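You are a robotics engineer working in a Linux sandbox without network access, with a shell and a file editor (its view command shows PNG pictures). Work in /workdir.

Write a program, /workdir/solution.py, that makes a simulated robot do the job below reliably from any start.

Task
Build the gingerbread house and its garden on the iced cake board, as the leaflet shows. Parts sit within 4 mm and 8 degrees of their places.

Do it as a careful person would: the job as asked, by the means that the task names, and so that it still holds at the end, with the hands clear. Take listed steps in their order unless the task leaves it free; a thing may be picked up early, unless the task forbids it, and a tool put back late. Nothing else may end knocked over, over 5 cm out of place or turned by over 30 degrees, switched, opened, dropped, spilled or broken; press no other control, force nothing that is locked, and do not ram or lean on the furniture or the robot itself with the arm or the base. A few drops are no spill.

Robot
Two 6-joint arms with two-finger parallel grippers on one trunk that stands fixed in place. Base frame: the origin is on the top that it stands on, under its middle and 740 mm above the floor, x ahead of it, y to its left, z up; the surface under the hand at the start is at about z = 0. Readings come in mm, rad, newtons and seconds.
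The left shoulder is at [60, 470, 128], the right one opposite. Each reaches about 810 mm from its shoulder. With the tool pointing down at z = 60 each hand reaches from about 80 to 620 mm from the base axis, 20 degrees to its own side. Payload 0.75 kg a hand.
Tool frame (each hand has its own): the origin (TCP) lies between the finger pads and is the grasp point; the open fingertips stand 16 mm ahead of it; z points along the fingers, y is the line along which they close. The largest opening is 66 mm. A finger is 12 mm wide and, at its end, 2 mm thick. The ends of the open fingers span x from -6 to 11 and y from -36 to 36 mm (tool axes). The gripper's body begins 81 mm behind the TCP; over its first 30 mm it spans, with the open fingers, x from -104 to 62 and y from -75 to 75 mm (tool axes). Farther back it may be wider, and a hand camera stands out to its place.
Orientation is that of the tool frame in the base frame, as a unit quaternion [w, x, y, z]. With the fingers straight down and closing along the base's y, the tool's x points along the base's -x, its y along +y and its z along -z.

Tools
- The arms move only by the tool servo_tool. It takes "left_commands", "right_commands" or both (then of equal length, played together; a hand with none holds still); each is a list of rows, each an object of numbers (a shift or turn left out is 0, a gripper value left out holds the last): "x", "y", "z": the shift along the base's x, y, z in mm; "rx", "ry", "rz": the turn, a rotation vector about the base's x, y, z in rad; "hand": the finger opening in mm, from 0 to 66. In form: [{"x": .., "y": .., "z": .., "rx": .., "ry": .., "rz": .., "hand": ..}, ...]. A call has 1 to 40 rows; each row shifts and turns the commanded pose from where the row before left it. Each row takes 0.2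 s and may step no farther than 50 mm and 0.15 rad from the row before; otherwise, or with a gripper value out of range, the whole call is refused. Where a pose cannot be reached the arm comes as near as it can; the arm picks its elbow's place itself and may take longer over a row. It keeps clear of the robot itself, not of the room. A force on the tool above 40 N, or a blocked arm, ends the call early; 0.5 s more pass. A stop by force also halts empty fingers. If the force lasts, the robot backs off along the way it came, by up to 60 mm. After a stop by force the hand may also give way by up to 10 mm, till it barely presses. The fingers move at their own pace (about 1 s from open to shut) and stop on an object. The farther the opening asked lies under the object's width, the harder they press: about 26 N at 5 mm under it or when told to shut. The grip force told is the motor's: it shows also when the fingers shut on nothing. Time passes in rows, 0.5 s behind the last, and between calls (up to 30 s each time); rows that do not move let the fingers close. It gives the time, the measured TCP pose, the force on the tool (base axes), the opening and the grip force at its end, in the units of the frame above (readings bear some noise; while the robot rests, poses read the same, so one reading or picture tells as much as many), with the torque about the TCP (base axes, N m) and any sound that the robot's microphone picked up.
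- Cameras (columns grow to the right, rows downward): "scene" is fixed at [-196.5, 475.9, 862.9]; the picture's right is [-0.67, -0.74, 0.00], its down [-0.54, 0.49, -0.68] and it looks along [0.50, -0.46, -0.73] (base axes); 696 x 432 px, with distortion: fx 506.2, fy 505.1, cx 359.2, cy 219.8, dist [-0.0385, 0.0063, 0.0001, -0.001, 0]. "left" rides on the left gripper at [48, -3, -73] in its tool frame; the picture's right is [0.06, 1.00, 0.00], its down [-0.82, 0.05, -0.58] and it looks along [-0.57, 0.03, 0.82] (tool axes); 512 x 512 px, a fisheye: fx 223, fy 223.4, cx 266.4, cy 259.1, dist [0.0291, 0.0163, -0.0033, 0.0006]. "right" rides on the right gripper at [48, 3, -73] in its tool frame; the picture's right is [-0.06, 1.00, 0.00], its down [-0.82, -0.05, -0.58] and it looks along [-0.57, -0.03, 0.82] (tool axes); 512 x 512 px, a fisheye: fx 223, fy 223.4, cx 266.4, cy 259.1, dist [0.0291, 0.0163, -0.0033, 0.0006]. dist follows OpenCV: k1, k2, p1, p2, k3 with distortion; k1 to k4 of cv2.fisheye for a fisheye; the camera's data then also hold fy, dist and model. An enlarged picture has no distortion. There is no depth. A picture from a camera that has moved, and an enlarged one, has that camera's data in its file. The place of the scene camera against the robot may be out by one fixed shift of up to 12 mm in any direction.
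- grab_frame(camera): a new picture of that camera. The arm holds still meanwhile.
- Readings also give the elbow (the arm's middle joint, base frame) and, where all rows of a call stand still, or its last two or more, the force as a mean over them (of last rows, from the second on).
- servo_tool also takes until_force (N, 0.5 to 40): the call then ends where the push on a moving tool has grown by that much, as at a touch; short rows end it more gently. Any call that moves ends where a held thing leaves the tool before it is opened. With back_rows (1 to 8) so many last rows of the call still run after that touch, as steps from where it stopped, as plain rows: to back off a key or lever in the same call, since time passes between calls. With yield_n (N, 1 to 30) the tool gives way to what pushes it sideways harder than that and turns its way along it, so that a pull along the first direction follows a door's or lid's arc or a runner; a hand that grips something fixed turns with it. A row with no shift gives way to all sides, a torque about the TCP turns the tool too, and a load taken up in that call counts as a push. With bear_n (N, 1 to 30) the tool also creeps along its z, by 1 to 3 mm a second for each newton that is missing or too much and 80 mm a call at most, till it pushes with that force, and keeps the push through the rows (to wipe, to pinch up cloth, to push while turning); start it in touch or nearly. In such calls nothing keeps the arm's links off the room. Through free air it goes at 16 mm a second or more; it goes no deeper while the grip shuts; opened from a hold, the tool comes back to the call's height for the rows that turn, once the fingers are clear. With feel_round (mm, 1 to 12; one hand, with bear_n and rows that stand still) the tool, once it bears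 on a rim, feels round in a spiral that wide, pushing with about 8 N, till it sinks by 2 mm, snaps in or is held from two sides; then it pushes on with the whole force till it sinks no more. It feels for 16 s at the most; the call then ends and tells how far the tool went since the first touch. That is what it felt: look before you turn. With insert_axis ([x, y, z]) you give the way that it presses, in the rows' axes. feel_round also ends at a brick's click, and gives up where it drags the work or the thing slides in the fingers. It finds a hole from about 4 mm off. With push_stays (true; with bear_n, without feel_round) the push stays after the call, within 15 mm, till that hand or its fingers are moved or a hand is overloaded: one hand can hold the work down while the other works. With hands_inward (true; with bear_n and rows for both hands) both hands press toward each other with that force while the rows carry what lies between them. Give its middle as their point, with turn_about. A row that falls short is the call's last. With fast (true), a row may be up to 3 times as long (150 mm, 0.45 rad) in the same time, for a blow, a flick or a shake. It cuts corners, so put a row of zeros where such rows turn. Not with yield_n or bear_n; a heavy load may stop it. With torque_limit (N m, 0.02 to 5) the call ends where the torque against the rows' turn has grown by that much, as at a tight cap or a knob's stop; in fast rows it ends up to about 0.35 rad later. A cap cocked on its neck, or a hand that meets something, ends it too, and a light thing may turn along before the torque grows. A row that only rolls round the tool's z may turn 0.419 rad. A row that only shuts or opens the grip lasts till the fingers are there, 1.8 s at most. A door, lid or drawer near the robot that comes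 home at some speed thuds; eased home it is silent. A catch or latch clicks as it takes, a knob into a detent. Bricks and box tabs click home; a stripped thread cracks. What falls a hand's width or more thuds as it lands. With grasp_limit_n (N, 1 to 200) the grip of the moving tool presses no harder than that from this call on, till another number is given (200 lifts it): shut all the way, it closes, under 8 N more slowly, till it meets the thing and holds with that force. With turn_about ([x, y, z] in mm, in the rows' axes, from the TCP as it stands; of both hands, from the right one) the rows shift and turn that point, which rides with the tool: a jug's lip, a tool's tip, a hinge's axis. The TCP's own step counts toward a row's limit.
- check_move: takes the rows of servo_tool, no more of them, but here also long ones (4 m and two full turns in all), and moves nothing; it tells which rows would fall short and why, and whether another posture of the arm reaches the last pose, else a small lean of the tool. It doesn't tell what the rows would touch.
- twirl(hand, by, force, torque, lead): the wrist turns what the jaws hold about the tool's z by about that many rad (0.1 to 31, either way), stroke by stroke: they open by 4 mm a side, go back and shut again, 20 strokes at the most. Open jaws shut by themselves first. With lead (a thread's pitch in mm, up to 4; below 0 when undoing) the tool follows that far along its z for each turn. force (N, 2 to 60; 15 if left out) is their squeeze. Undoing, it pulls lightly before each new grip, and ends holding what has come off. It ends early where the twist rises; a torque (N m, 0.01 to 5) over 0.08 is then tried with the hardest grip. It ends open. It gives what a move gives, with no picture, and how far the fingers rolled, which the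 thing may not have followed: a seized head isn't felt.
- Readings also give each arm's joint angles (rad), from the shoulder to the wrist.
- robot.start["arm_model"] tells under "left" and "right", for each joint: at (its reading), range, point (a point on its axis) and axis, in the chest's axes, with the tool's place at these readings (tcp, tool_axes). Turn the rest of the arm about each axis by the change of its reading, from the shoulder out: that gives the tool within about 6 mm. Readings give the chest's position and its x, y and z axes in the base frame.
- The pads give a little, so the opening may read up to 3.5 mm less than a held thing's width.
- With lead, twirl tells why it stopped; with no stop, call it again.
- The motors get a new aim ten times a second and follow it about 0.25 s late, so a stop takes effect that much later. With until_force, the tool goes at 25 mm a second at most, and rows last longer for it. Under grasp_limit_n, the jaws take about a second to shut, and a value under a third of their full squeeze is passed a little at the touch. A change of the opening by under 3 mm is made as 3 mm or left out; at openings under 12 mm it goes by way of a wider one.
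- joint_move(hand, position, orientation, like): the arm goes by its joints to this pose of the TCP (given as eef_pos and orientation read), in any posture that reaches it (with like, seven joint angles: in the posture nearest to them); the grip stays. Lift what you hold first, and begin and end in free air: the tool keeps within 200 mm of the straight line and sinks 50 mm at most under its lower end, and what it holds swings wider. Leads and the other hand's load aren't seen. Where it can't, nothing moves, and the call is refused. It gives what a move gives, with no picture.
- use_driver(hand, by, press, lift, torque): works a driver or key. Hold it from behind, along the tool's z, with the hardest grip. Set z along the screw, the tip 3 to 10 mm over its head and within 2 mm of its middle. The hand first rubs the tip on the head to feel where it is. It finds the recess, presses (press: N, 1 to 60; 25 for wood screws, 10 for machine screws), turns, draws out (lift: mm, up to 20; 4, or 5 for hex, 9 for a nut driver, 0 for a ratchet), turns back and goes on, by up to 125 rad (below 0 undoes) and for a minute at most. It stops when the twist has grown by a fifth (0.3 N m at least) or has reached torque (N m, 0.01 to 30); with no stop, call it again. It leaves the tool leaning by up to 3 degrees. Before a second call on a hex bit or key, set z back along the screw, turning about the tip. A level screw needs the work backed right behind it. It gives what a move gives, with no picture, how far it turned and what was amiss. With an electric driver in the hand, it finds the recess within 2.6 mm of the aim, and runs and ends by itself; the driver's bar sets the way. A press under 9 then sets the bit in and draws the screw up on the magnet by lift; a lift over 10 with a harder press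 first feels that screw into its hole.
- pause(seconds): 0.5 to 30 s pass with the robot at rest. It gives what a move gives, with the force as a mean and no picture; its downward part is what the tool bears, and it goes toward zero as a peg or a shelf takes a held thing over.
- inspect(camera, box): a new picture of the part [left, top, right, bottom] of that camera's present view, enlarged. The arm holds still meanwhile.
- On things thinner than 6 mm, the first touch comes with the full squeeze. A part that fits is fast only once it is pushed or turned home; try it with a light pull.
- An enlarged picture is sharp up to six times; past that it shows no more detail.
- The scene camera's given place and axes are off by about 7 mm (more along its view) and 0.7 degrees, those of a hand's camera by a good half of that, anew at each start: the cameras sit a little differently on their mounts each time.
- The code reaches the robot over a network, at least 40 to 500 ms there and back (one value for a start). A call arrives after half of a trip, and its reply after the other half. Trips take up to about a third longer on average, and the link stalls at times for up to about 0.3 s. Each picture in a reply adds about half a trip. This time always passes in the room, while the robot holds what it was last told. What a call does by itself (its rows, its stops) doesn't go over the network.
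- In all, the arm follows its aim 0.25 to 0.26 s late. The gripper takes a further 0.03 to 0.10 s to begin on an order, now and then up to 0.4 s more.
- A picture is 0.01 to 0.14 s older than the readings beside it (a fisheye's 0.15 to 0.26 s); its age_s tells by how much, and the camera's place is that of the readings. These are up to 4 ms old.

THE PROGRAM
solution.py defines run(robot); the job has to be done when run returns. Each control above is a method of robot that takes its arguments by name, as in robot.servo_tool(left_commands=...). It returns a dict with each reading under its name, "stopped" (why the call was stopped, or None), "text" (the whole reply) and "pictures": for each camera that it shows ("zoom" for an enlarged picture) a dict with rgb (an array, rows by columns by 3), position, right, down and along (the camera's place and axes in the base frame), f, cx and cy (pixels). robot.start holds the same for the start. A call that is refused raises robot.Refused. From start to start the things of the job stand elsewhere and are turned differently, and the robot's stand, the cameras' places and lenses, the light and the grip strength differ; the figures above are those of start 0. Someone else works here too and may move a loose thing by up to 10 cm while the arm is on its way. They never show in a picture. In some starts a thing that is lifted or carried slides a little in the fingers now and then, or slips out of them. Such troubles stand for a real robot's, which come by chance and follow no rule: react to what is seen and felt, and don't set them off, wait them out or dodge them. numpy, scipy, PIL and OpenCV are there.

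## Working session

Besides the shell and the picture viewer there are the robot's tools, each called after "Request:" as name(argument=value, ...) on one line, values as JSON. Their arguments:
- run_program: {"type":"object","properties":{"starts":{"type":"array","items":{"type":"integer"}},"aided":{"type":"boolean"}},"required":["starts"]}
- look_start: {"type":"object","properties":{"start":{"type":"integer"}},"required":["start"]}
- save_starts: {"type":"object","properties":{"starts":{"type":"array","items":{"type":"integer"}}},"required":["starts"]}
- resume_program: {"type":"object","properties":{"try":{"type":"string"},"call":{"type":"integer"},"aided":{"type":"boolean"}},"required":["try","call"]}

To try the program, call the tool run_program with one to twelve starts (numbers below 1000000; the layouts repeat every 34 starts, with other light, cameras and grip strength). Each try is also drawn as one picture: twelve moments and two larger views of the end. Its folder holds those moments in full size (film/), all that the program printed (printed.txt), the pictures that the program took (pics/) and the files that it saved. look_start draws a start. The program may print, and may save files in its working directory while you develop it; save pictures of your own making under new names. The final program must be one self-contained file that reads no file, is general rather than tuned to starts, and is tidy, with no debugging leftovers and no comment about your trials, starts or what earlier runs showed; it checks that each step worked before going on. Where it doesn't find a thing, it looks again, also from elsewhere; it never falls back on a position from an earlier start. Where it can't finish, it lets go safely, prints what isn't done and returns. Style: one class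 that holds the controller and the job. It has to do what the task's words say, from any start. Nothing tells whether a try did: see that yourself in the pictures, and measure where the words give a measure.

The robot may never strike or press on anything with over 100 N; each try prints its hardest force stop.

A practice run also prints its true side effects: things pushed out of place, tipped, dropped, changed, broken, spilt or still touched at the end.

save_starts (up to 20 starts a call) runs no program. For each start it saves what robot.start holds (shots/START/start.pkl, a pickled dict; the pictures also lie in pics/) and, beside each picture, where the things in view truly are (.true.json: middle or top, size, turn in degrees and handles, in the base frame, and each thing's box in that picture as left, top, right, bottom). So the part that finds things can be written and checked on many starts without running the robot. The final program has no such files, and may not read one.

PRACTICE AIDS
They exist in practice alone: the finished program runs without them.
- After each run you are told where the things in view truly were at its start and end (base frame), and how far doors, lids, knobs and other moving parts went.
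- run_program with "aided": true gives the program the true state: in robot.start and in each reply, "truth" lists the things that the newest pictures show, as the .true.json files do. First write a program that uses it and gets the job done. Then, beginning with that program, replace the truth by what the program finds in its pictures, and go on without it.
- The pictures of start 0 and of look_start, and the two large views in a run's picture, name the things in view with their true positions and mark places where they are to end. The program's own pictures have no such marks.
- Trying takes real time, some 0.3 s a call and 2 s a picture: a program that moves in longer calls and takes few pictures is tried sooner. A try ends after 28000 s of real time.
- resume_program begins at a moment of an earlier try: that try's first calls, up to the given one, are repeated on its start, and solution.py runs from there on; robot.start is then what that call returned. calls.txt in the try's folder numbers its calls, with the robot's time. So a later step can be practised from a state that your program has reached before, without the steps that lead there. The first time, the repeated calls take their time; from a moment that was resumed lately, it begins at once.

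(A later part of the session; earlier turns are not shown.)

```bash
cd /workdir && cat src/plan.py src/find.py
```

```text
from kit import *

# ---------------------------------------------------------------- choosing grasps

UP = np.array([0, 0, 1.0])
OTHER_HAND = {'left': 'right', 'right': 'left'}
STAND_OFF, SPARE_OPENING, HAND_OVER_COST = 40.0, 14.0, 3.0
FINGER_POINTS = np.vstack([block((-1.8, 3.2, 8.2), [0.7], [15]), block((-5, 2, 10), (1, 5), [6]),
                           block((-11, 13), [7], [-10]), block((-30, 31), [15], [-45])])


def hand_at(T, width):
    """The gripper's bodies at the tool pose T."""
    return [placed(body, T @ frame((0, y, 0), np.eye(3))) for body, y in zip(FINGERS + [PALM], (width / 2, -width / 2, 0))]


def opening(width):
    return min(width + SPARE_OPENING, 66.0)


def raised(T, height, up=UP):
    return frame(height * up, np.eye(3)) @ T


def backed(T, length):
    return T @ frame((0, 0, -length), np.eye(3))


def stand_off(T, width, things):
    """How far a hand has to draw back from the tool pose T to be well clear of things."""
    return next((back for back in (STAND_OFF, 52, 64) if clearance(hand_at(backed(T, back), width), things, 13, 13) >= 13), 76)


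def grasps(sort):
    """All tool poses, in the frame of a sort of part, at which the fingers can close on it, with their costs."""
    if sort.grasps is None:
        turns = np.array([pose(pitch=a) @ pose(yaw=b) @ pose(*-PINCH) for a in range(0, 360, 15) for b in (0, 180)])
        T = np.array([line[0] @ turns for line in sort.lines]).reshape(-1, 4, 4)
        width, cost = (np.repeat([line[k] for line in sort.lines], len(turns)) for k in (1, 2))
        steps = np.arange(0, 40, 2.0)
        behind = (T[:, None] @ np.c_[PINCH - steps[:, None] * [0, 0, 1], np.ones(len(steps))][..., None])[..., :3, 0]
        depth = ((distances(sort.body, behind.reshape(-1, 3), 1) < 0).reshape(len(T), -1) * steps).max(1)
        cost = cost + (depth - 14).clip(0) / 8 + (8 - depth).clip(0) / 4
        sort.grasps = [Record(T=T[k], width=width[k], cost=cost[k], fits=None) for k in np.nonzero(depth <= 22)[0]]
    return sort.grasps


def fits(sort, grasp):
    """Whether the hand gets round the part, and shuts on it, without meeting it anywhere else."""
    if grasp.fits is None:
        part = [placed(sort.body, np.eye(4))]
        stages = [(0, grasp.width + 2)] + [(back, opening(grasp.width)) for back in (0, 15)]
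        grasp.fits = all(clearance(hand_at(backed(grasp.T, back), width), part, 1, 0.7) >= 0.7 for back, width in stages)
    return grasp.fits


def strain(sort, part, tools, postures):
    """The cost of holding a part with the tool poses: by their tilt, the part's leverage and the joints' limits."""
    lever = (tools @ np.r_[PINCH, 1] - part @ np.r_[sort.centre, 1])[..., :2]
    room = np.min([leeway(q) for q in postures], axis=0)
    tilt = np.degrees(np.arccos(np.clip(-tools[..., 2, 2], -1, 1)))
    cost = (tilt / 40) ** 2 + np.hypot(1, np.linalg.norm(lever, axis=-1) / 10) - 1 + ((8 - room).clip(0) / 5) ** 2
    return np.where(room > 1, cost, np.inf)


def crowding(room):
    return np.where(room >= 1.5, (8 - room) ** 2 / 14, np.inf)


def station(sort, part, rise, things, joints, choices, cost):
    """A pose at which a part is taken or left along the straight way rise, with each hand's costs there.

    How near the hand comes to other things is at first judged by a few points of its fingers."""
    tools = part @ np.array([grasp.T for grasp in choices])
    ways = (tools, raised(tools, 1, rise), backed(tools, STAND_OFF))
    costs = {hand: cost + strain(sort, part, tools, [joints(hand, T) for T in ways]) for hand in SIDE}
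    live = np.nonzero(np.isfinite(np.minimum(*costs.values())))[0]
    spans = np.array([(0, opening(choices[k].width) / 2, 0) for k in live]).reshape(-1, 1, 3)
    points = np.concatenate([(FINGER_POINTS + spans) * [1, side, 1] for side in (1, -1)], 1)
    points = (points @ tools[live, :3, :3].transpose(0, 2, 1) + tools[live, None, :3, 3]).reshape(-1, 3)
    room = np.full(len(choices), 8.0)
    for thing in things:
        apart = distances(thing.body, carry(inverse(thing.T), points), 8).reshape(len(live), 2 * len(FINGER_POINTS))
        room[live] = np.minimum(room[live], apart.min(1))
    costs = {hand: costs[hand] + crowding(room) for hand in SIDE}
    return Record(sort=sort, part=part, rise=rise, things=things, choices=choices, costs=costs, room=room, checked=set())


def check_station(place, k):
    """Puts right a station's costs by how near the whole hand comes to other things; gives what that adds."""
    if k in place.checked:
        return 0.0
    grasp, room = place.choices[k], place.room[k]
    T = place.part @ grasp.T
    stages = [(backed(T, back), opening(grasp.width)) for back in (0, 15, STAND_OFF)]
    stages += [(raised(T, share, place.rise), grasp.width) for share in (1 / 3, 2 / 3, 1)]
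    for T, width in stages:
        room = clearance(hand_at(T, width), place.things, room, 1.5) if room >= 1.5 else room
    more = crowding(room) - crowding(place.room[k]) if room >= 1.5 and fits(place.sort, grasp) else np.inf
    place.checked.add(k)
    for costs in place.costs.values():
        costs[k] += more
    return more


MID_AIR = np.array([pose(270, 0, 275, yaw, roll=roll) @ pose(pitch=pitch) for yaw in range(0, 360, 20)
                    for roll in (0, 45, 90, -45, -90) for pitch in range(0, 360, 20)])
HAND_BALLS = np.array([(3, 0, 11, 7), (0, 0, -12, 13), (0, 0, -48, 29), (42, 0, -86, 16), (-67, 0, -115, 32)])


def meeting(sort, giver, given, taken, things, joints):
    """The cost and the part's pose for a hand-over from the giver's grasp to the other hand's."""
    room = 10.0
    for back in (0, 15):
        for a, b in ((given, taken), (taken, given)):
            room = clearance(hand_at(backed(a.T, back), opening(a.width)), hand_at(b.T, b.width), room, 4)
            if room < 4:
                return np.inf, None
    poses = MID_AIR @ frame(-(given.T[:3, 3] + taken.T[:3, 3]) / 2, np.eye(3))
    poses = poses[np.argsort(-SIDE[giver] * (poses @ (given.T[:, 2] - taken.T[:, 2]))[:, 1])[:400]]
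    pairs = ((giver, given), (OTHER_HAND[giver], taken))
    costs = sum(strain(sort, poses, poses @ grasp.T, [joints(hand, backed(poses @ grasp.T, back)) for back in (0, 60)])
                for hand, grasp in pairs) / 2
    for k in np.argsort(costs)[:4]:
        bodies = [body for _, grasp in pairs for body in hand_at(poses[k] @ grasp.T, opening(grasp.width))]
        if np.isfinite(costs[k]) and clearance(bodies + [placed(sort.body, poses[k])], things, 20, 20) >= 20:
            return HAND_OVER_COST + costs[k] + (10 - room) ** 2 / 16, poses[k]
    return np.inf, None


def hand_over_bounds(choices):
    """For each two grasps, about the least that a hand-over between them costs."""
    tools = np.array([grasp.T for grasp in choices])
    balls = (tools @ np.c_[HAND_BALLS[:, :3], np.ones(len(HAND_BALLS))].T)[:, :3].transpose(2, 0, 1)
    room = np.full((len(tools), len(tools)), 10.0)
    for a, first in zip(balls, HAND_BALLS[:, 3]):
        for b, second in zip(balls, HAND_BALLS[:, 3]):
            room = np.minimum(room, cdist(a, b) - first - second)
    facing = tools[:, :3, 2] @ tools[:, :3, 2].T
    return np.where((room > 2) & (facing < 0.4), HAND_OVER_COST + 1.5 - facing + (10 - room) ** 2 / 16, np.inf)


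def plan_route(sort, source, goals, things, joints, hands, held=None):
    """The cheapest way of a part from its source, or from the (hand, grasp) that holds it, to one of the goals.

    Sources and goals are (pose, rise, cost). Gives the legs, each with one of the hands, its grasp and the part's pose
    at its end, which is a hand-over in mid-air on all but the last leg; an empty list where there is no way.
    The graph of grasps begins with hopeful costs; those on its best path are worked out till that path holds."""
    choices = grasps(sort) + ([held[1]] if held else [])
    places = [station(sort, T, rise, things, joints, choices, cost) for T, rise, cost in goals + [source]]
    start, own, swaps, met = places.pop(), np.array([grasp.cost for grasp in choices]), None, {}
    if held:
        start.costs = {hand: np.r_[np.full(len(own) - 1, np.inf), 0 if hand == held[0] else np.inf] for hand in SIDE}
        start.checked = {len(own) - 1}
    best, route = np.inf, []
    for patience in np.arange(0, 8, 0.01):
        paths = []
        for hand in hands:
            reached, trail = start.costs[hand] + own, []
            while len(trail) < 4:
                ends = reached + np.array([place.costs[hand] for place in places])
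                paths.append((ends.min(), hand, *np.unravel_index(ends.argmin(), ends.shape), trail))
                live = np.nonzero(reached + HAND_OVER_COST + 2 < min(path[0] for path in paths))[0]
                if not len(live) or len(hands) == 1:
                    break
                swaps = swaps or dict(zip(SIDE, np.tile(hand_over_bounds(choices), (2, 1, 1))))
                steps = reached[live, None] + swaps[hand][live]
                reached, trail, hand = steps.min(0) + own, trail + [live[steps.argmin(0)]], OTHER_HAND[hand]
        bound, hand, goal, k, trail = min(paths, key=lambda path: path[0])
        if best <= bound + patience:
            break
        legs = [Record(hand=hand, k=k, end=places[goal].part)]
        for earlier in trail[::-1]:
            legs.insert(0, Record(hand=OTHER_HAND[legs[0].hand], k=earlier[legs[0].k]))
        cost = bound + check_station(start, legs[0].k) + check_station(places[goal], k)
        for leg in legs[1:]:
            own[leg.k] += 0 if fits(sort, choices[leg.k]) else np.inf
            cost += 0 if np.isfinite(own[leg.k]) else np.inf
        for leg, later in zip(legs, legs[1:]):
            key = (leg.hand, leg.k, later.k)
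            if key not in met and np.isfinite(cost):
                more, met[key] = meeting(sort, leg.hand, choices[leg.k], choices[later.k], things, joints)
                cost, swaps[leg.hand][key[1:]] = cost + more - swaps[leg.hand][key[1:]], more
            leg.end = met.get(key)
        if cost < best:
            best, route = cost, [Record(hand=leg.hand, grasp=choices[leg.k], end=leg.end, cost=cost) for leg in legs]
    return route


# ---------------------------------------------------------------- ways through the air, and places to look from

JOINT_LEVERS = np.array([650.0, 650.0, 500.0, 260.0, 300.0, 130.0])
REST = {hand: backward(hand, pose(330, -385 * side, 265) @ DOWN) for hand, side in SIDE.items()}


def lifted(q, height):
    """A posture in which the shoulder alone has raised the tool by about height."""
    return q - [0, height / 550, 0, 0, 0, 0]


def find_way(hand, start, end, bodies, things, margin):
    """Postures from start to end between which bodies(q), the arm and its load, keep clear of things; or None."""
    def room(q):
        return clearance(bodies(q), things, 40.0)

    def passable(a, b):
        length, done = np.linalg.norm((b - a) * JOINT_LEVERS), 0.0
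        while done < length:
            q = a + (b - a) * done / length
            need = min(margin, *(least + 0.1 * np.linalg.norm((q - tip) * JOINT_LEVERS) for tip, least, _ in tips))
            spare = room(q) - need
            if spare < 0 or leeway(q) < min(0, *(slack - 0.5 for _, _, slack in tips)):
                return False
            done += spare + max(need, 0) / 2 + 2
        return True

    tips = [(q, room(q) - 1.5, leeway(q)) for q in (start, end)]
    nodes = [start, end, REST[hand], lifted(REST[hand], 90)]
    for q in (start, end):
        nodes += [lifted(q, height) for height in (40, 90, 160, 240)]
        nodes += [backward(hand, move(forward(hand, q), 60)) for move in (backed, raised)]
        nodes += [np.r_[lifted(q, 160)[:3], REST[hand][3:5], q[5]], np.r_[REST[hand][:3], q[3:]]]
    lengths = cdist(nodes * JOINT_LEVERS, nodes * JOINT_LEVERS) + 40
    good = set()
    while True:
        total, before = dijkstra(lengths, indices=0, return_predecessors=True)
        if not np.isfinite(total[1]):
            return None
        path = [1]
        while path[0] != 0:
            path.insert(0, before[path[0]])
        for a, b in sorted(set(zip(path, path[1:])) - good):
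            if not passable(nodes[a], nodes[b]):
                lengths[a, b] = lengths[b, a] = np.inf
                break
            good.add((a, b))
        else:
            return [nodes[k] for k in path[1:]]


def sighting(eye, target, mount, slants=(20, 8)):
    """Tool poses whose camera lies at eye and sees the target beside the fingers, slant degrees off their way."""
    way = target - eye
    facing = pose(*eye, np.degrees(np.arctan2(way[1], way[0])), np.degrees(np.arccos(unit(way)[2])))
    return np.array([facing @ pose(yaw=spin) @ pose(pitch=slant) @ pose(*-mount[:3, 3])
                     for slant in slants for spin in range(0, 360, 30)])


def vantage_points(marks, things, other_eye=None):
    """Places around some marks, best first by how near and unhidden they are, and by how they add to another eye."""
    centre = marks.mean(0)
    ways = np.array([pose(yaw=around, pitch=-up)[:3, 0] for up in (15, 28, 42, 58, 75) for around in range(0, 360, 15)])
    free = np.array([first_met(things, mark, ways)[0] for mark in marks])
    worth = 1.0 if other_eye is None else 0.1 + np.linalg.norm(np.cross(ways, unit(other_eye - centre)), axis=1) ** 2
    places = [((free[:, k] > reach).mean() ** 2 * share / np.sqrt(reach), k, reach)
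              for k, share in enumerate(worth * np.ones(len(ways))) for reach in (170, 220, 280, 350)]
    return [centre + ways[k] * reach for score, k, reach in sorted(places, reverse=True) if score > 0.003]
from kit import *
from world import *

# ---------------------------------------------------------------- finding things anywhere on the table
# The space over the table is cut into cells. Each colour's hull tells how many pictures show that colour at a cell.

CELL, CORNER, CELLS = 3.0, np.array([30.0, -570.0, 0.0]), np.array([150, 380, 46])


TRACE = [] #DEV


def cue(view, colour):
    """A colour's likeness with the gaps that icing, stripes and gloss leave in it closed, but not those that show wood."""
    if ('cue', colour) not in view.masks:
        r, g, b = np.moveaxis(view.rgb + 6, -1, 0)
        mask = np.float32(ramp(likeness(view, colour) * (ramp(np.log(r / g), 0.12, 0.3) if colour == STRIPED else 1), 0.1, 0.5))
        size = {BLUE: 3, WHITE: 1, GINGER: 9, YELLOW: 9}.get(colour, 5)
        closed = cv2.morphologyEx(mask, cv2.MORPH_CLOSE, cv2.getStructuringElement(cv2.MORPH_ELLIPSE, (size, size)))
        if colour in (GINGER, COCOA):
            closed = cv2.dilate(closed, np.ones((5, 5))) * ramp(cv2.blur(np.log(g * g / r / b), (2, 2)), 0.12, 0.02)
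        view.masks['cue', colour] = np.float32(np.maximum(mask, closed))
    return view.masks['cue', colour]


def fixed(view):
    """A hand camera's picture, taken to lie where it now is believed to, with the cells that it shows beside the fingers."""
    fingers = cv2.dilate(np.uint8(likeness(view, BLACK) > 0.3), np.ones((7, 7), np.uint8))
    rows, columns = np.indices(fingers.shape) - np.array([view.cy, view.cx])[:, None, None]
    clear = ((rows < -60) | (fingers == 0)) & (rows < 85) & (np.hypot(rows, columns) < 250)
    local = (np.indices(CELLS, np.float32).reshape(3, -1).T * CELL + np.float32(CORNER + CELL / 2 - view.T[:3, 3])) \
        @ np.float32(view.T[:3, :3])
    reach = np.sqrt((local * local).sum(1))
    cells = np.nonzero((reach < 480) & (local[:, 2] > 0.43 * reach))[0]
    pixels = project(view, local[cells]).round().astype(np.int32).clip(0, 511) @ np.int32([1, 512])
    shown = clear.ravel()[pixels]
    return pinned(view, clear=clear, cells=cells[shown], pixels=pixels[shown])


def covered(view, things):
    """Which pixels some things cover."""
    picture = np.zeros((512, 512), np.uint8)
    for thing in things:
        for cloud in thing.body.clouds:
            local = carry(inverse(view.T) @ thing.T, cloud)
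            if (local[:, 2] > 0).all():
                cv2.fillConvexPoly(picture, cv2.convexHull((16 * project(view, local)).astype(np.int32)), 1, shift=4)
    return picture


def explain(views, things):
    """Marks the pixels that show known things."""
    for view in views:
        view.known = cv2.dilate(covered(view, things), np.ones((5, 5), np.uint8)) > 0


def hull(views, colour):
    """For each cell, how far the pictures agree that it has a colour; those in which known things hide it count little."""
    shown, seen = np.zeros(CELLS.prod(), np.float32), np.full(CELLS.prod(), 0.5, np.float32)
    for view in views:
        shown[view.cells] += (cue(view, colour) * np.where(view.known, 0.15, 1)).ravel()[view.pixels]
        seen[view.cells] += np.where(view.known, 0.3, 1).ravel()[view.pixels]
    return (shown / seen).reshape(CELLS) ** 2


def template(body, colour, T, floor, count=90):
    """Points within a body's pieces of one colour, and just around them, as it rests at T; none lower than floor."""
    rng = np.random.default_rng(0)
    own = solid((colour, [cloud for cloud, each in zip(body.clouds, body.colours) if each == colour]))
    points = own.middle + (own.half + 9) * rng.uniform(-1, 1, (int(np.prod(own.half + 9) / 3), 3))
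    points = points[carry(T, points)[:, 2] > floor]
    apart = distances(own, points, 9)
    return carry(T, points[apart < -0.5][:count]), carry(T, points[(apart > 4) & (apart < 8)][:count])


def sweep(shares, within, around, levels, yaws, area):
    """For each yaw, how well and where in an area a template's points best match a hull; it may stand on several levels."""
    middle = within.mean(0) * [1, 1, 0]
    points = np.r_[within, around] - middle
    weights = np.r_[np.full(len(within), 1 / len(within)), np.full(len(around), -0.7 / len(around))].astype(np.float32)
    strides, spots = np.array([CELLS[1] * CELLS[2], CELLS[2], 1]), np.argwhere(area)
    for yaw in yaws:
        steps = np.floor(carry(pose(CELL / 2, CELL / 2, 0, yaw), points) / CELL).astype(int) @ strides
        cells = (spots @ strides[:2])[:, None] + steps
        scores = np.array([shares.take(cells + int(level / CELL), mode='clip') @ weights for level in levels])
        level, spot = np.unravel_index(scores.argmax(), scores.shape)
        yield scores.max(), pose(*CORNER[:2] + (spots[spot] + 0.5) * CELL, levels[level], yaw) @ pose(*-middle)


def find_board(views, body):
    """Where the board's blue rails and sockets show best in some pictures."""
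    explain(views, [])
    shares = cv2.GaussianBlur(hull(views, BLUE), (0, 0), 0.8)
    blue = cv2.GaussianBlur(shares[:, :, int((ICING + 8) / CELL)], (0, 0), 30)
    return max(sweep(shares, *template(body, BLUE, np.eye(4), ICING + 4, 150), [0], range(0, 360, 3), blue > 0.75 * blue.max()),
               key=lambda match: match[0])[1]


def guesses(shares, colour, sorts, area, count=8):
    """The likeliest parts that stand or lie in an area of a hull, each sort and way of resting in its different turns."""
    found = []
    for sort in sorts:
        for k, rest in enumerate(sort.rests):
            holder = sort.holder if k == 0 else None
            sort.templates[k] = sort.templates.get(k) or template(sort.body, colour, rest, 13 if holder else 1)
            yaws = range(0, 360 // len(sort.twins) if k == 0 else 360, 5)
            scores, poses = zip(*sweep(shares, *sort.templates[k], [TRAY] if holder else [0, 6, 12], yaws, area))
            for j in np.argsort(scores)[::-1]:
                if scores[j] >= max(scores[(j + step) % len(scores)] for step in range(-8, 9)):
                    found.append(Record(score=scores[j] * (1.2 if k == 0 else 1), sort=sort, T=poses[j] @ rest, holder=holder))
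    return sorted(found, key=lambda guess: -guess.score)[:count]


def bodies_of(guess):
    return [placed(body, guess.T) for body in (guess.sort.body, guess.holder) if body]


def fit_guess(views, guess, known):
    """Moves a guessed part to where its outline best fits the pictures."""
    trial, part = on_trial(guess.sort.body, guess.T, spread(3, 3, 2, 1.5, 1.5, 3) if guess.holder else spread(4, 4, 4, 4, 4, 6))
    pairs = [(view, part, [part] + bodies_of(guess)[1:] + known) for view in views
             if np.linalg.norm(view.T[:3, 3] - part.T[:3, 3]) < 480 and covered(view, [part])[view.clear].any()]
    shift(trial, search(trial, pairs, 300)[0])
    return weigh_guess(views, guess, T=part.T)


def weigh_guess(views, guess, **changes):
    """A changed guess, with a count of how many more pixels it explains than it contradicts."""
    guess = Record(**{**vars(guess), **changes, 'gain': 0.0})
    things = bodies_of(guess)
    for view in views:
        rows, columns = np.nonzero(covered(view, things[:1]) & view.clear & ~view.known)
        if len(rows) and np.linalg.norm(view.T[:3, 3] - guess.T[:3, 3]) < 480:
            colours = first_met(things, view.T[:3, 3], unproject(view, np.c_[columns, rows]) @ view.T[:3, :3].T)[1]
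            for colour in set(guess.sort.body.colours) - {OTHER}:
                guess.gain += (cue(view, colour)[rows, columns][colours == colour] - 0.4).sum()
    return guess


def find_parts(views, wanted, known):
    """Looks for one part of each sort in the list wanted, beside known things; gives those found, with their poses."""
    found = []
    for colour in (GINGER, GREEN, COCOA, STRIPED, YELLOW):
        left = [sort for sort in wanted if sort.body.colours[0] == colour]
        places = np.moveaxis(np.indices(CELLS[:2]), 0, -1)
        open_places = np.ones(CELLS[:2], bool)
        for _ in range(len(left) + 4):
            if not left:
                break
            explain(views, known)
            shares = hull(views, colour)
            mass = cv2.GaussianBlur((shares ** 2).sum(2), (0, 0), 3) * open_places
            apart = CELL * np.linalg.norm(places - np.unravel_index(mass.argmax(), mass.shape), axis=-1)
            sorts = list({id(sort): sort for sort in left}.values())
            area = apart < max(sort.body.half.max() for sort in sorts)
            best = max((fit_guess(views, guess, known) for guess in guesses(shares, colour, sorts, area)),
                       key=lambda guess: guess.gain)
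            alike = [weigh_guess(views, best, sort=sort, T=best.T @ pose(yaw=yaw)) for sort in sorts for yaw in (0, 180)]
            best = max(alike, key=lambda guess: guess.gain)
            best.rivals = sorted([a for a in alike if a is best or a.sort is not best.sort or len(a.sort.twins) == 1] + [Record(**{**vars(best), 'gain': 0})] * 2, key=lambda guess: -guess.gain) #DEV
            TRACE.append((colour, mass.max(), CORNER[:2] + CELL * np.array(np.unravel_index(mass.argmax(), mass.shape)), best)) #DEV
            if best.score > 0.15 and best.gain > 60:
                found.append(best)
                known = known + bodies_of(best)
                del left[[sort is best.sort for sort in left].index(True)]
            else:
                open_places &= apart > 30
    return found
```

Request:
run_program(starts=[36,37,38,39,40,41,42,43], aided=true)

```text
start 36: the program ran to its end; ended at 3277 s after 1595 calls; force stops 0; side effects: none; picture: runs/016_start36/film.png
truly, at the start (base frame, mm): iced cake board middle [263.0, 14.0, 15.0], turned 86.0 degrees; doorway gable middle [425.0, 392.0, 64.0], turned -90.0 degrees; gingerbread wall middle [360.0, 392.0, 40.0], turned -90.0 degrees; gingerbread roof middle [237.0, 357.0, 22.0], turned 91.0 degrees; window gable middle [425.0, 248.0, 64.0], turned -90.0 degrees; gingerbread wall middle [360.0, 248.0, 40.0], turned -90.0 degrees; gingerbread roof middle [120.0, 271.0, 12.0], turned -85.0 degrees; split-top tree biscuit middle [360.0, -205.0, 41.0], turned -90.0 degrees; pointed tree biscuit middle [425.0, -205.0, 46.0], turned -90.0 degrees; gingerbread fence middle [285.0, -208.0, 27.0], turned -90.0 degrees; candy cane middle [360.0, -397.0, 46.0], turned -90.0 degrees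; split-top tree biscuit middle [360.0, -295.0, 41.0], turned -90.0 degrees; pointed tree biscuit middle [425.0, -295.0, 46.0], turned -90.0 degrees; gingerbread fence middle [285.0, -303.0, 27.0], turned -90.0 degrees; candy cane middle [425.0, -397.0, 46.0], turned -90.0 degrees; chocolate door biscuit middle [215.0, -205.0, 32.0], turned -90.0 degrees
truly, at the end (base frame, mm): iced cake board middle [263.0, 13.0, 15.0], turned 86.0 degrees; doorway gable middle [258.0, 14.0, 68.0], turned -95.0 degrees; gingerbread wall middle [215.0, -24.0, 44.0], turned 175.0 degrees; gingerbread roof middle [216.0, -23.0, 100.0], turned -5.0 degrees; window gable middle [179.0, 20.0, 68.0], turned -94.0 degrees; gingerbread wall middle [221.0, 56.0, 44.0], turned 175.0 degrees; gingerbread roof middle [221.0, 56.0, 100.0], turned 175.0 degrees; split-top tree biscuit middle [222.0, 118.0, 45.0], turned 176.0 degrees; pointed tree biscuit middle [223.0, 118.0, 50.0], turned -95.0 degrees; gingerbread fence middle [367.0, 85.0, 31.0], turned 85.0 degrees; candy cane middle [358.0, -397.0, 46.0], turned -90.0 degrees; split-top tree biscuit middle [206.0, -85.0, 45.0], turned 176.0 degrees; pointed tree biscuit middle [205.0, -86.0, 50.0], turned -94.0 degrees; gingerbread fence middle [355.0, -75.0, 31.0], turned -94.0 degrees; candy cane middle [423.0, -397.0, 46.0], turned -90.0 degrees; chocolate door biscuit middle [287.0, -10.0, 36.0], turned 175.0 degrees
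roof: a move was stopped: stopped in row 9 (left hand): the held thing left the tool; the commanded pose is now the measured one
lollipop: the lollipop does not go in
lollipop: the lollipop is not where it was
lollipop: the lollipop is not where it was
lollipop: the lollipop does not sit in its place
lollipop: no lollipop is found within reach
lollipop: no lollipop is found within reach
14 placed 1595 calls 485 pics 3538 s

start 37: the program did not end by itself; ended at 1733 s after 903 calls; force stops 0; side effects: none; picture: runs/016_start37/film.png
truly, at the start (base frame, mm): iced cake board middle [302.0, 8.0, 15.0], turned -86.0 degrees; doorway gable middle [433.0, 395.0, 64.0], turned -90.0 degrees; gingerbread wall middle [368.0, 396.0, 40.0], turned -90.0 degrees; gingerbread roof middle [253.0, 397.0, 22.0], turned -90.0 degrees; window gable middle [432.0, 251.0, 64.0], turned -90.0 degrees; gingerbread wall middle [367.0, 252.0, 40.0], turned -90.0 degrees; gingerbread roof middle [254.0, 239.0, 22.0], turned -27.0 degrees; split-top tree biscuit middle [360.0, -205.0, 41.0], turned -90.0 degrees; pointed tree biscuit middle [425.0, -205.0, 46.0], turned -90.0 degrees; gingerbread fence middle [285.0, -208.0, 27.0], turned -90.0 degrees; candy cane middle [360.0, -397.0, 46.0], turned -90.0 degrees; split-top tree biscuit middle [360.0, -295.0, 41.0], turned -90.0 degrees; pointed tree biscuit middle [425.0, -295.0, 46.0], turned -90.0 degrees; gingerbread fence middle [285.0, -303.0, 27.0], turned -90.0 degrees; candy cane middle [425.0, -397.0, 46.0], turned -90.0 degrees; chocolate door biscuit middle [215.0, -205.0, 32.0], turned -90.0 degrees
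truly, at the end (base frame, mm): iced cake board middle [302.0, 7.0, 15.0], turned -86.0 degrees; doorway gable middle [307.0, 7.0, 68.0], turned 93.0 degrees; gingerbread wall middle [344.0, 49.0, 44.0], turned -177.0 degrees; gingerbread roof middle [216.0, 543.0, 12.0], turned -71.0 degrees; window gable middle [387.0, 12.0, 68.0], turned -86.0 degrees; gingerbread wall middle [350.0, -31.0, 44.0], turned 4.0 degrees; gingerbread roof middle [350.0, -20.0, 109.0], turned -177.0 degrees; split-top tree biscuit middle [360.0, -205.0, 41.0], turned -90.0 degrees; pointed tree biscuit middle [425.0, -205.0, 46.0], turned -90.0 degrees; gingerbread fence middle [285.0, -208.0, 27.0], turned -90.0 degrees; candy cane middle [360.0, -397.0, 46.0], turned -90.0 degrees; split-top tree biscuit middle [360.0, -295.0, 41.0], turned -90.0 degrees; pointed tree biscuit middle [425.0, -295.0, 46.0], turned -90.0 degrees; gingerbread fence middle [285.0, -303.0, 27.0], turned -90.0 degrees; candy cane middle [425.0, -397.0, 46.0], turned -90.0 degrees; chocolate door biscuit middle [276.0, 26.0, 36.0], turned 4.0 degrees
roof: a move was stopped: stopped in row 12 (left hand): the held thing left the tool; the commanded pose is now the measured one
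roof: the roof does not sit in its place
roof: the roof does not go in
roof: the roof does not go in
roof: a move was stopped: stopped in row 1 (right hand): the held thing left the tool; the commanded pose is now the measured one

start 38: the program ran to its end; ended at 2754 s after 1215 calls; force stops 0; side effects: none; picture: runs/016_start38/film.png
truly, at the start (base frame, mm): iced cake board middle [319.0, -1.0, 15.0], turned -89.0 degrees; doorway gable middle [437.0, 392.0, 64.0], turned -90.0 degrees; gingerbread wall middle [372.0, 392.0, 40.0], turned -90.0 degrees; gingerbread roof middle [272.0, 386.0, 22.0], turned -84.0 degrees; window gable middle [437.0, 248.0, 64.0], turned -90.0 degrees; gingerbread wall middle [372.0, 248.0, 40.0], turned -90.0 degrees; gingerbread roof middle [142.0, 213.0, 18.0], turned 8.0 degrees; split-top tree biscuit middle [360.0, -205.0, 41.0], turned -90.0 degrees; pointed tree biscuit middle [425.0, -205.0, 46.0], turned -90.0 degrees; gingerbread fence middle [285.0, -208.0, 27.0], turned -90.0 degrees; candy cane middle [360.0, -397.0, 46.0], turned -90.0 degrees; split-top tree biscuit middle [360.0, -295.0, 41.0], turned -90.0 degrees; pointed tree biscuit middle [425.0, -295.0, 46.0], turned -90.0 degrees; gingerbread fence middle [285.0, -303.0, 27.0], turned -90.0 degrees; candy cane middle [425.0, -397.0, 46.0], turned -90.0 degrees; chocolate door biscuit middle [215.0, -205.0, 32.0], turned -90.0 degrees
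truly, at the end (base frame, mm): iced cake board middle [319.0, -1.0, 15.0], turned -89.0 degrees; doorway gable middle [324.0, -1.0, 68.0], turned 90.0 degrees; gingerbread wall middle [364.0, 39.0, 44.0], turned -179.0 degrees; gingerbread roof middle [364.0, -41.0, 100.0], turned 0.0 degrees; window gable middle [404.0, -1.0, 68.0], turned -90.0 degrees; gingerbread wall middle [365.0, -41.0, 44.0], turned 0.0 degrees; gingerbread roof middle [365.0, 39.0, 100.0], turned 180.0 degrees; split-top tree biscuit middle [369.0, 101.0, 45.0], turned -180.0 degrees; pointed tree biscuit middle [369.0, 100.0, 50.0], turned -90.0 degrees; gingerbread fence middle [221.0, -82.0, 31.0], turned -89.0 degrees; candy cane middle [356.0, -398.0, 46.0], turned -90.0 degrees; split-top tree biscuit middle [370.0, -103.0, 45.0], turned 0.0 degrees; pointed tree biscuit middle [370.0, -103.0, 50.0], turned 90.0 degrees; gingerbread fence middle [220.0, 77.0, 31.0], turned 91.0 degrees; candy cane middle [222.0, -41.0, 50.0], turned -86.0 degrees; chocolate door biscuit middle [294.0, 19.0, 36.0], turned 1.0 degrees
door: the door is not in the hand as it was
cane: the cane is not in the hand as it was
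cane: the cane does not sit in its place
cane: the cane is not where it was
cane: the cane is not where it was
cane: the cane is not where it was
cane: the cane is not where it was
15 placed 1215 calls 364 pics 2945 s

start 39: the program ran to its end; ended at 1882 s after 1125 calls; force stops 0; side effects: house cane0 is still touched; picture: runs/016_start39/film.png
truly, at the start (base frame, mm): iced cake board middle [310.0, 10.0, 15.0], turned -90.0 degrees; doorway gable middle [425.0, 392.0, 64.0], turned -90.0 degrees; gingerbread wall middle [360.0, 392.0, 40.0], turned -90.0 degrees; gingerbread roof middle [209.0, 358.0, 22.0], turned 144.0 degrees; window gable middle [425.0, 248.0, 64.0], turned -90.0 degrees; gingerbread wall middle [360.0, 248.0, 40.0], turned -90.0 degrees; gingerbread roof middle [123.0, 164.0, 17.0], turned -100.0 degrees; split-top tree biscuit middle [368.0, -209.0, 41.0], turned -91.0 degrees; pointed tree biscuit middle [433.0, -210.0, 46.0], turned -91.0 degrees; gingerbread fence middle [292.0, -211.0, 27.0], turned -91.0 degrees; candy cane middle [365.0, -400.0, 46.0], turned -91.0 degrees; split-top tree biscuit middle [367.0, -299.0, 41.0], turned -91.0 degrees; pointed tree biscuit middle [432.0, -300.0, 46.0], turned -91.0 degrees; gingerbread fence middle [291.0, -306.0, 27.0], turned -91.0 degrees; candy cane middle [430.0, -401.0, 46.0], turned -91.0 degrees; chocolate door biscuit middle [223.0, -207.0, 32.0], turned -91.0 degrees
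truly, at the end (base frame, mm): iced cake board middle [310.0, 10.0, 15.0], turned -90.0 degrees; doorway gable middle [316.0, 10.0, 68.0], turned 90.0 degrees; gingerbread wall middle [356.0, 50.0, 44.0], turned 180.0 degrees; gingerbread roof middle [356.0, 50.0, 100.0], turned -180.0 degrees; window gable middle [395.0, 10.0, 68.0], turned -90.0 degrees; gingerbread wall middle [355.0, -31.0, 44.0], turned -180.0 degrees; gingerbread roof middle [356.0, -30.0, 100.0], turned 0.0 degrees; split-top tree biscuit middle [361.0, -91.0, 45.0], turned 0.0 degrees; pointed tree biscuit middle [362.0, 111.0, 50.0], turned -91.0 degrees; gingerbread fence middle [212.0, -70.0, 31.0], turned -90.0 degrees; candy cane middle [309.0, -385.0, 238.0], turned 172.0 degrees; split-top tree biscuit middle [361.0, 111.0, 45.0], turned 180.0 degrees; pointed tree biscuit middle [360.0, -91.0, 50.0], turned -90.0 degrees; gingerbread fence middle [213.0, 91.0, 31.0], turned 90.0 degrees; candy cane middle [428.0, -400.0, 46.0], turned -90.0 degrees; chocolate door biscuit middle [285.0, 31.0, 36.0], turned 0.0 degrees
cane: the cane is not in the hand as it was
cane: the cane is not in the hand as it was
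cane: the cane is not in the hand as it was
cane: the cane is not in the hand as it was
cane: the cane is not in the hand as it was
cane: the cane is not in the hand as it was
15 placed 1125 calls 277 pics 2334 s

start 40: the program ran to its end; ended at 2748 s after 1502 calls; force stops 1, the hardest at 43 N; side effects: house roof1 broken; house cane0 is still touched; picture: runs/016_start40/film.png
truly, at the start (base frame, mm): iced cake board middle [300.0, 5.0, 15.0], turned -91.0 degrees; doorway gable middle [425.0, 392.0, 64.0], turned -90.0 degrees; gingerbread wall middle [360.0, 392.0, 40.0], turned -90.0 degrees; gingerbread roof middle [229.0, 406.0, 22.0], turned -48.0 degrees; window gable middle [425.0, 248.0, 64.0], turned -90.0 degrees; gingerbread wall middle [360.0, 248.0, 40.0], turned -90.0 degrees; gingerbread roof middle [210.0, 254.0, 22.0], turned 104.0 degrees; split-top tree biscuit middle [360.0, -205.0, 41.0], turned -90.0 degrees; pointed tree biscuit middle [425.0, -205.0, 46.0], turned -90.0 degrees; gingerbread fence middle [285.0, -208.0, 27.0], turned -90.0 degrees; candy cane middle [360.0, -397.0, 46.0], turned -90.0 degrees; split-top tree biscuit middle [360.0, -295.0, 41.0], turned -90.0 degrees; pointed tree biscuit middle [425.0, -295.0, 46.0], turned -90.0 degrees; gingerbread fence middle [285.0, -303.0, 27.0], turned -90.0 degrees; candy cane middle [425.0, -397.0, 46.0], turned -90.0 degrees; chocolate door biscuit middle [215.0, -205.0, 32.0], turned -90.0 degrees
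truly, at the end (base frame, mm): iced cake board middle [295.0, 4.0, 15.0], turned -91.0 degrees; doorway gable middle [300.0, 3.0, 68.0], turned 89.0 degrees; gingerbread wall middle [340.0, -37.0, 44.0], turned 179.0 degrees; gingerbread roof middle [341.0, 42.0, 100.0], turned 179.0 degrees; window gable middle [380.0, 2.0, 68.0], turned -91.0 degrees; gingerbread wall middle [342.0, 42.0, 44.0], turned -1.0 degrees; gingerbread roof middle [340.0, -37.0, 99.0], turned -1.0 degrees; split-top tree biscuit middle [348.0, 104.0, 45.0], turned 179.0 degrees; pointed tree biscuit middle [348.0, 103.0, 50.0], turned -91.0 degrees; gingerbread fence middle [196.0, -75.0, 31.0], turned 89.0 degrees; candy cane middle [321.0, -384.0, 232.0], turned -174.0 degrees; split-top tree biscuit middle [344.0, -99.0, 45.0], turned -1.0 degrees; pointed tree biscuit middle [344.0, -99.0, 50.0], turned -91.0 degrees; gingerbread fence middle [199.0, 86.0, 31.0], turned 89.0 degrees; candy cane middle [205.0, -17.0, 18.0], turned -142.0 degrees; chocolate door biscuit middle [271.0, 26.0, 36.0], turned -1.0 degrees
roof: a move was stopped: stopped in row 3 (left hand): the force on the tool passed its limit at 43 N (the readings are from after the stop); the commanded pose is now the measured one
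cane: the cane does not sit in its place
cane: the cane does not sit in its place
cane: the cane is not in the hand as it was
cane: the cane is not in the hand as it was
cane: the cane is not in the hand as it was
cane: the cane is not in the hand as it was
15 placed 1502 calls 474 pics 3268 s

start 41: the program ran to its end; ended at 2497 s after 1328 calls; force stops 0; side effects: none; picture: runs/016_start41/film.png
truly, at the start (base frame, mm): iced cake board middle [263.0, 27.0, 15.0], turned 176.0 degrees; doorway gable middle [425.0, 392.0, 64.0], turned -90.0 degrees; gingerbread wall middle [360.0, 392.0, 40.0], turned -90.0 degrees; gingerbread roof middle [257.0, 411.0, 22.0], turned 125.0 degrees; window gable middle [425.0, 248.0, 64.0], turned -90.0 degrees; gingerbread wall middle [360.0, 248.0, 40.0], turned -90.0 degrees; gingerbread roof middle [223.0, 227.0, 22.0], turned 6.0 degrees; split-top tree biscuit middle [360.0, -205.0, 41.0], turned -90.0 degrees; pointed tree biscuit middle [425.0, -205.0, 46.0], turned -90.0 degrees; gingerbread fence middle [285.0, -208.0, 27.0], turned -90.0 degrees; candy cane middle [360.0, -397.0, 46.0], turned -90.0 degrees; split-top tree biscuit middle [360.0, -295.0, 41.0], turned -90.0 degrees; pointed tree biscuit middle [425.0, -295.0, 46.0], turned -90.0 degrees; gingerbread fence middle [285.0, -303.0, 27.0], turned -90.0 degrees; candy cane middle [425.0, -397.0, 46.0], turned -90.0 degrees; chocolate door biscuit middle [215.0, -205.0, 32.0], turned -90.0 degrees
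truly, at the end (base frame, mm): iced cake board middle [264.0, 26.0, 15.0], turned 176.0 degrees; doorway gable middle [264.0, 21.0, 68.0], turned -4.0 degrees; gingerbread wall middle [221.0, -15.0, 44.0], turned 86.0 degrees; gingerbread roof middle [301.0, -21.0, 100.0], turned 86.0 degrees; window gable middle [258.0, -58.0, 68.0], turned -4.0 degrees; gingerbread wall middle [301.0, -21.0, 44.0], turned -94.0 degrees; gingerbread roof middle [221.0, -16.0, 100.0], turned -94.0 degrees; split-top tree biscuit middle [159.0, -16.0, 45.0], turned 86.0 degrees; pointed tree biscuit middle [362.0, -30.0, 50.0], turned 176.0 degrees; gingerbread fence middle [351.0, 118.0, 31.0], turned -4.0 degrees; candy cane middle [232.0, 126.0, 50.0], turned 178.0 degrees; split-top tree biscuit middle [362.0, -30.0, 45.0], turned -94.0 degrees; pointed tree biscuit middle [158.0, -16.0, 50.0], turned 176.0 degrees; gingerbread fence middle [192.0, 129.0, 31.0], turned -4.0 degrees; candy cane middle [425.0, -393.0, 46.0], turned -89.0 degrees; chocolate door biscuit middle [287.0, 50.0, 36.0], turned -96.0 degrees
cane: the fingers do not get round the cane
cane: the fingers do not get round the cane
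cane: the cane does not sit in its place
cane: the cane is not where it was
cane: the cane is not where it was
cane: the cane is not where it was
15 placed 1328 calls 367 pics 2944 s

start 42: the program ran to its end; ended at 2568 s after 1282 calls; force stops 1, the hardest at 40 N; side effects: house tip0 is still touched; picture: runs/016_start42/film.png
truly, at the start (base frame, mm): iced cake board middle [310.0, 10.0, 15.0], turned -90.0 degrees; doorway gable middle [427.0, 389.0, 64.0], turned -92.0 degrees; gingerbread wall middle [363.0, 391.0, 40.0], turned -92.0 degrees; gingerbread roof middle [218.0, 360.0, 22.0], turned 147.0 degrees; window gable middle [423.0, 245.0, 64.0], turned -92.0 degrees; gingerbread wall middle [358.0, 247.0, 40.0], turned -92.0 degrees; gingerbread roof middle [246.0, 211.0, 22.0], turned 2.0 degrees; split-top tree biscuit middle [360.0, -205.0, 41.0], turned -88.0 degrees; pointed tree biscuit middle [425.0, -202.0, 46.0], turned -88.0 degrees; gingerbread fence middle [285.0, -211.0, 27.0], turned -88.0 degrees; candy cane middle [367.0, -396.0, 46.0], turned -88.0 degrees; split-top tree biscuit middle [363.0, -295.0, 41.0], turned -88.0 degrees; pointed tree biscuit middle [428.0, -292.0, 46.0], turned -88.0 degrees; gingerbread fence middle [289.0, -306.0, 27.0], turned -88.0 degrees; candy cane middle [432.0, -394.0, 46.0], turned -88.0 degrees; chocolate door biscuit middle [215.0, -211.0, 32.0], turned -88.0 degrees
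truly, at the end (base frame, mm): iced cake board middle [311.0, 25.0, 15.0], turned -89.0 degrees; doorway gable middle [317.0, 25.0, 68.0], turned 90.0 degrees; gingerbread wall middle [357.0, -15.0, 44.0], turned 0.0 degrees; gingerbread roof middle [358.0, -15.0, 99.0], turned 0.0 degrees; window gable middle [396.0, 24.0, 67.0], turned -90.0 degrees; gingerbread wall middle [356.0, 65.0, 44.0], turned 179.0 degrees; gingerbread roof middle [355.0, 63.0, 100.0], turned 178.0 degrees; split-top tree biscuit middle [363.0, -76.0, 45.0], turned 1.0 degrees; pointed tree biscuit middle [364.0, 108.0, 86.0], turned -89.0 degrees; gingerbread fence middle [285.0, -211.0, 27.0], turned -88.0 degrees; candy cane middle [367.0, -396.0, 46.0], turned -88.0 degrees; split-top tree biscuit middle [361.0, 136.0, 44.0], turned -179.0 degrees; pointed tree biscuit middle [364.0, -75.0, 50.0], turned 90.0 degrees; gingerbread fence middle [288.0, -306.0, 27.0], turned -88.0 degrees; candy cane middle [432.0, -394.0, 46.0], turned -88.0 degrees; chocolate door biscuit middle [286.0, 46.0, 36.0], turned 1.0 degrees
door: the door does not sit in its place
pointed tree: the pointed tree does not sit in its place
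pointed tree: the fingers do not get round the pointed tree
pointed tree: the fingers do not get round the pointed tree
pointed tree: the fingers do not get round the pointed tree
pointed tree: the pointed tree does not go in
pointed tree: a move was stopped: stopped in row 2 (left hand): the force on the tool passed its limit at 40 N (the readings are from after the stop); the commanded pose is now the measured one
FAILED RuntimeError('no free way for the left hand')
11 placed 1282 calls 343 pics 3276 s

start 43: the program ran to its end; ended at 973 s after 477 calls; force stops 1, the hardest at 42 N; side effects: house roof0 is still touched; picture: runs/016_start43/film.png
truly, at the start (base frame, mm): iced cake board middle [320.0, 0.0, 15.0], turned -90.0 degrees; doorway gable middle [425.0, 392.0, 64.0], turned -90.0 degrees; gingerbread wall middle [360.0, 392.0, 40.0], turned -90.0 degrees; gingerbread roof middle [277.0, 366.0, 22.0], turned -13.0 degrees; window gable middle [425.0, 248.0, 64.0], turned -90.0 degrees; gingerbread wall middle [360.0, 248.0, 40.0], turned -90.0 degrees; gingerbread roof middle [129.0, 294.0, 18.0], turned -68.0 degrees; split-top tree biscuit middle [360.0, -205.0, 41.0], turned -90.0 degrees; pointed tree biscuit middle [425.0, -205.0, 46.0], turned -90.0 degrees; gingerbread fence middle [285.0, -208.0, 27.0], turned -90.0 degrees; candy cane middle [360.0, -397.0, 46.0], turned -90.0 degrees; split-top tree biscuit middle [360.0, -295.0, 41.0], turned -90.0 degrees; pointed tree biscuit middle [425.0, -295.0, 46.0], turned -90.0 degrees; gingerbread fence middle [285.0, -303.0, 27.0], turned -90.0 degrees; candy cane middle [425.0, -397.0, 46.0], turned -90.0 degrees; chocolate door biscuit middle [215.0, -205.0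, 32.0], turned -90.0 degrees
truly, at the end (base frame, mm): iced cake board middle [320.0, 0.0, 15.0], turned -90.0 degrees; doorway gable middle [326.0, -1.0, 68.0], turned 90.0 degrees; gingerbread wall middle [366.0, 38.0, 44.0], turned 180.0 degrees; gingerbread roof middle [319.0, 386.0, 252.0], turned 110.0 degrees; window gable middle [406.0, -1.0, 68.0], turned 90.0 degrees; gingerbread wall middle [366.0, -42.0, 44.0], turned 180.0 degrees; gingerbread roof middle [129.0, 294.0, 18.0], turned -68.0 degrees; split-top tree biscuit middle [360.0, -205.0, 41.0], turned -90.0 degrees; pointed tree biscuit middle [425.0, -205.0, 46.0], turned -90.0 degrees; gingerbread fence middle [285.0, -208.0, 27.0], turned -90.0 degrees; candy cane middle [360.0, -397.0, 46.0], turned -90.0 degrees; split-top tree biscuit middle [360.0, -295.0, 41.0], turned -90.0 degrees; pointed tree biscuit middle [425.0, -295.0, 46.0], turned -90.0 degrees; gingerbread fence middle [285.0, -303.0, 27.0], turned -90.0 degrees; candy cane middle [425.0, -397.0, 46.0], turned -90.0 degrees; chocolate door biscuit middle [296.0, 21.0, 36.0], turned 0.0 degrees
roof: a move was stopped: stopped in row 6 (left hand): the force on the tool passed its limit at 42 N (the readings are from after the stop); the commanded pose is now the measured one
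roof: the roof is not in the hand as it was
roof: the roof is not in the hand as it was
roof: the roof is not in the hand as it was
roof: the roof is not in the hand as it was
roof: the roof is not in the hand as it was
5 placed 477 calls 137 pics 1088 s
```

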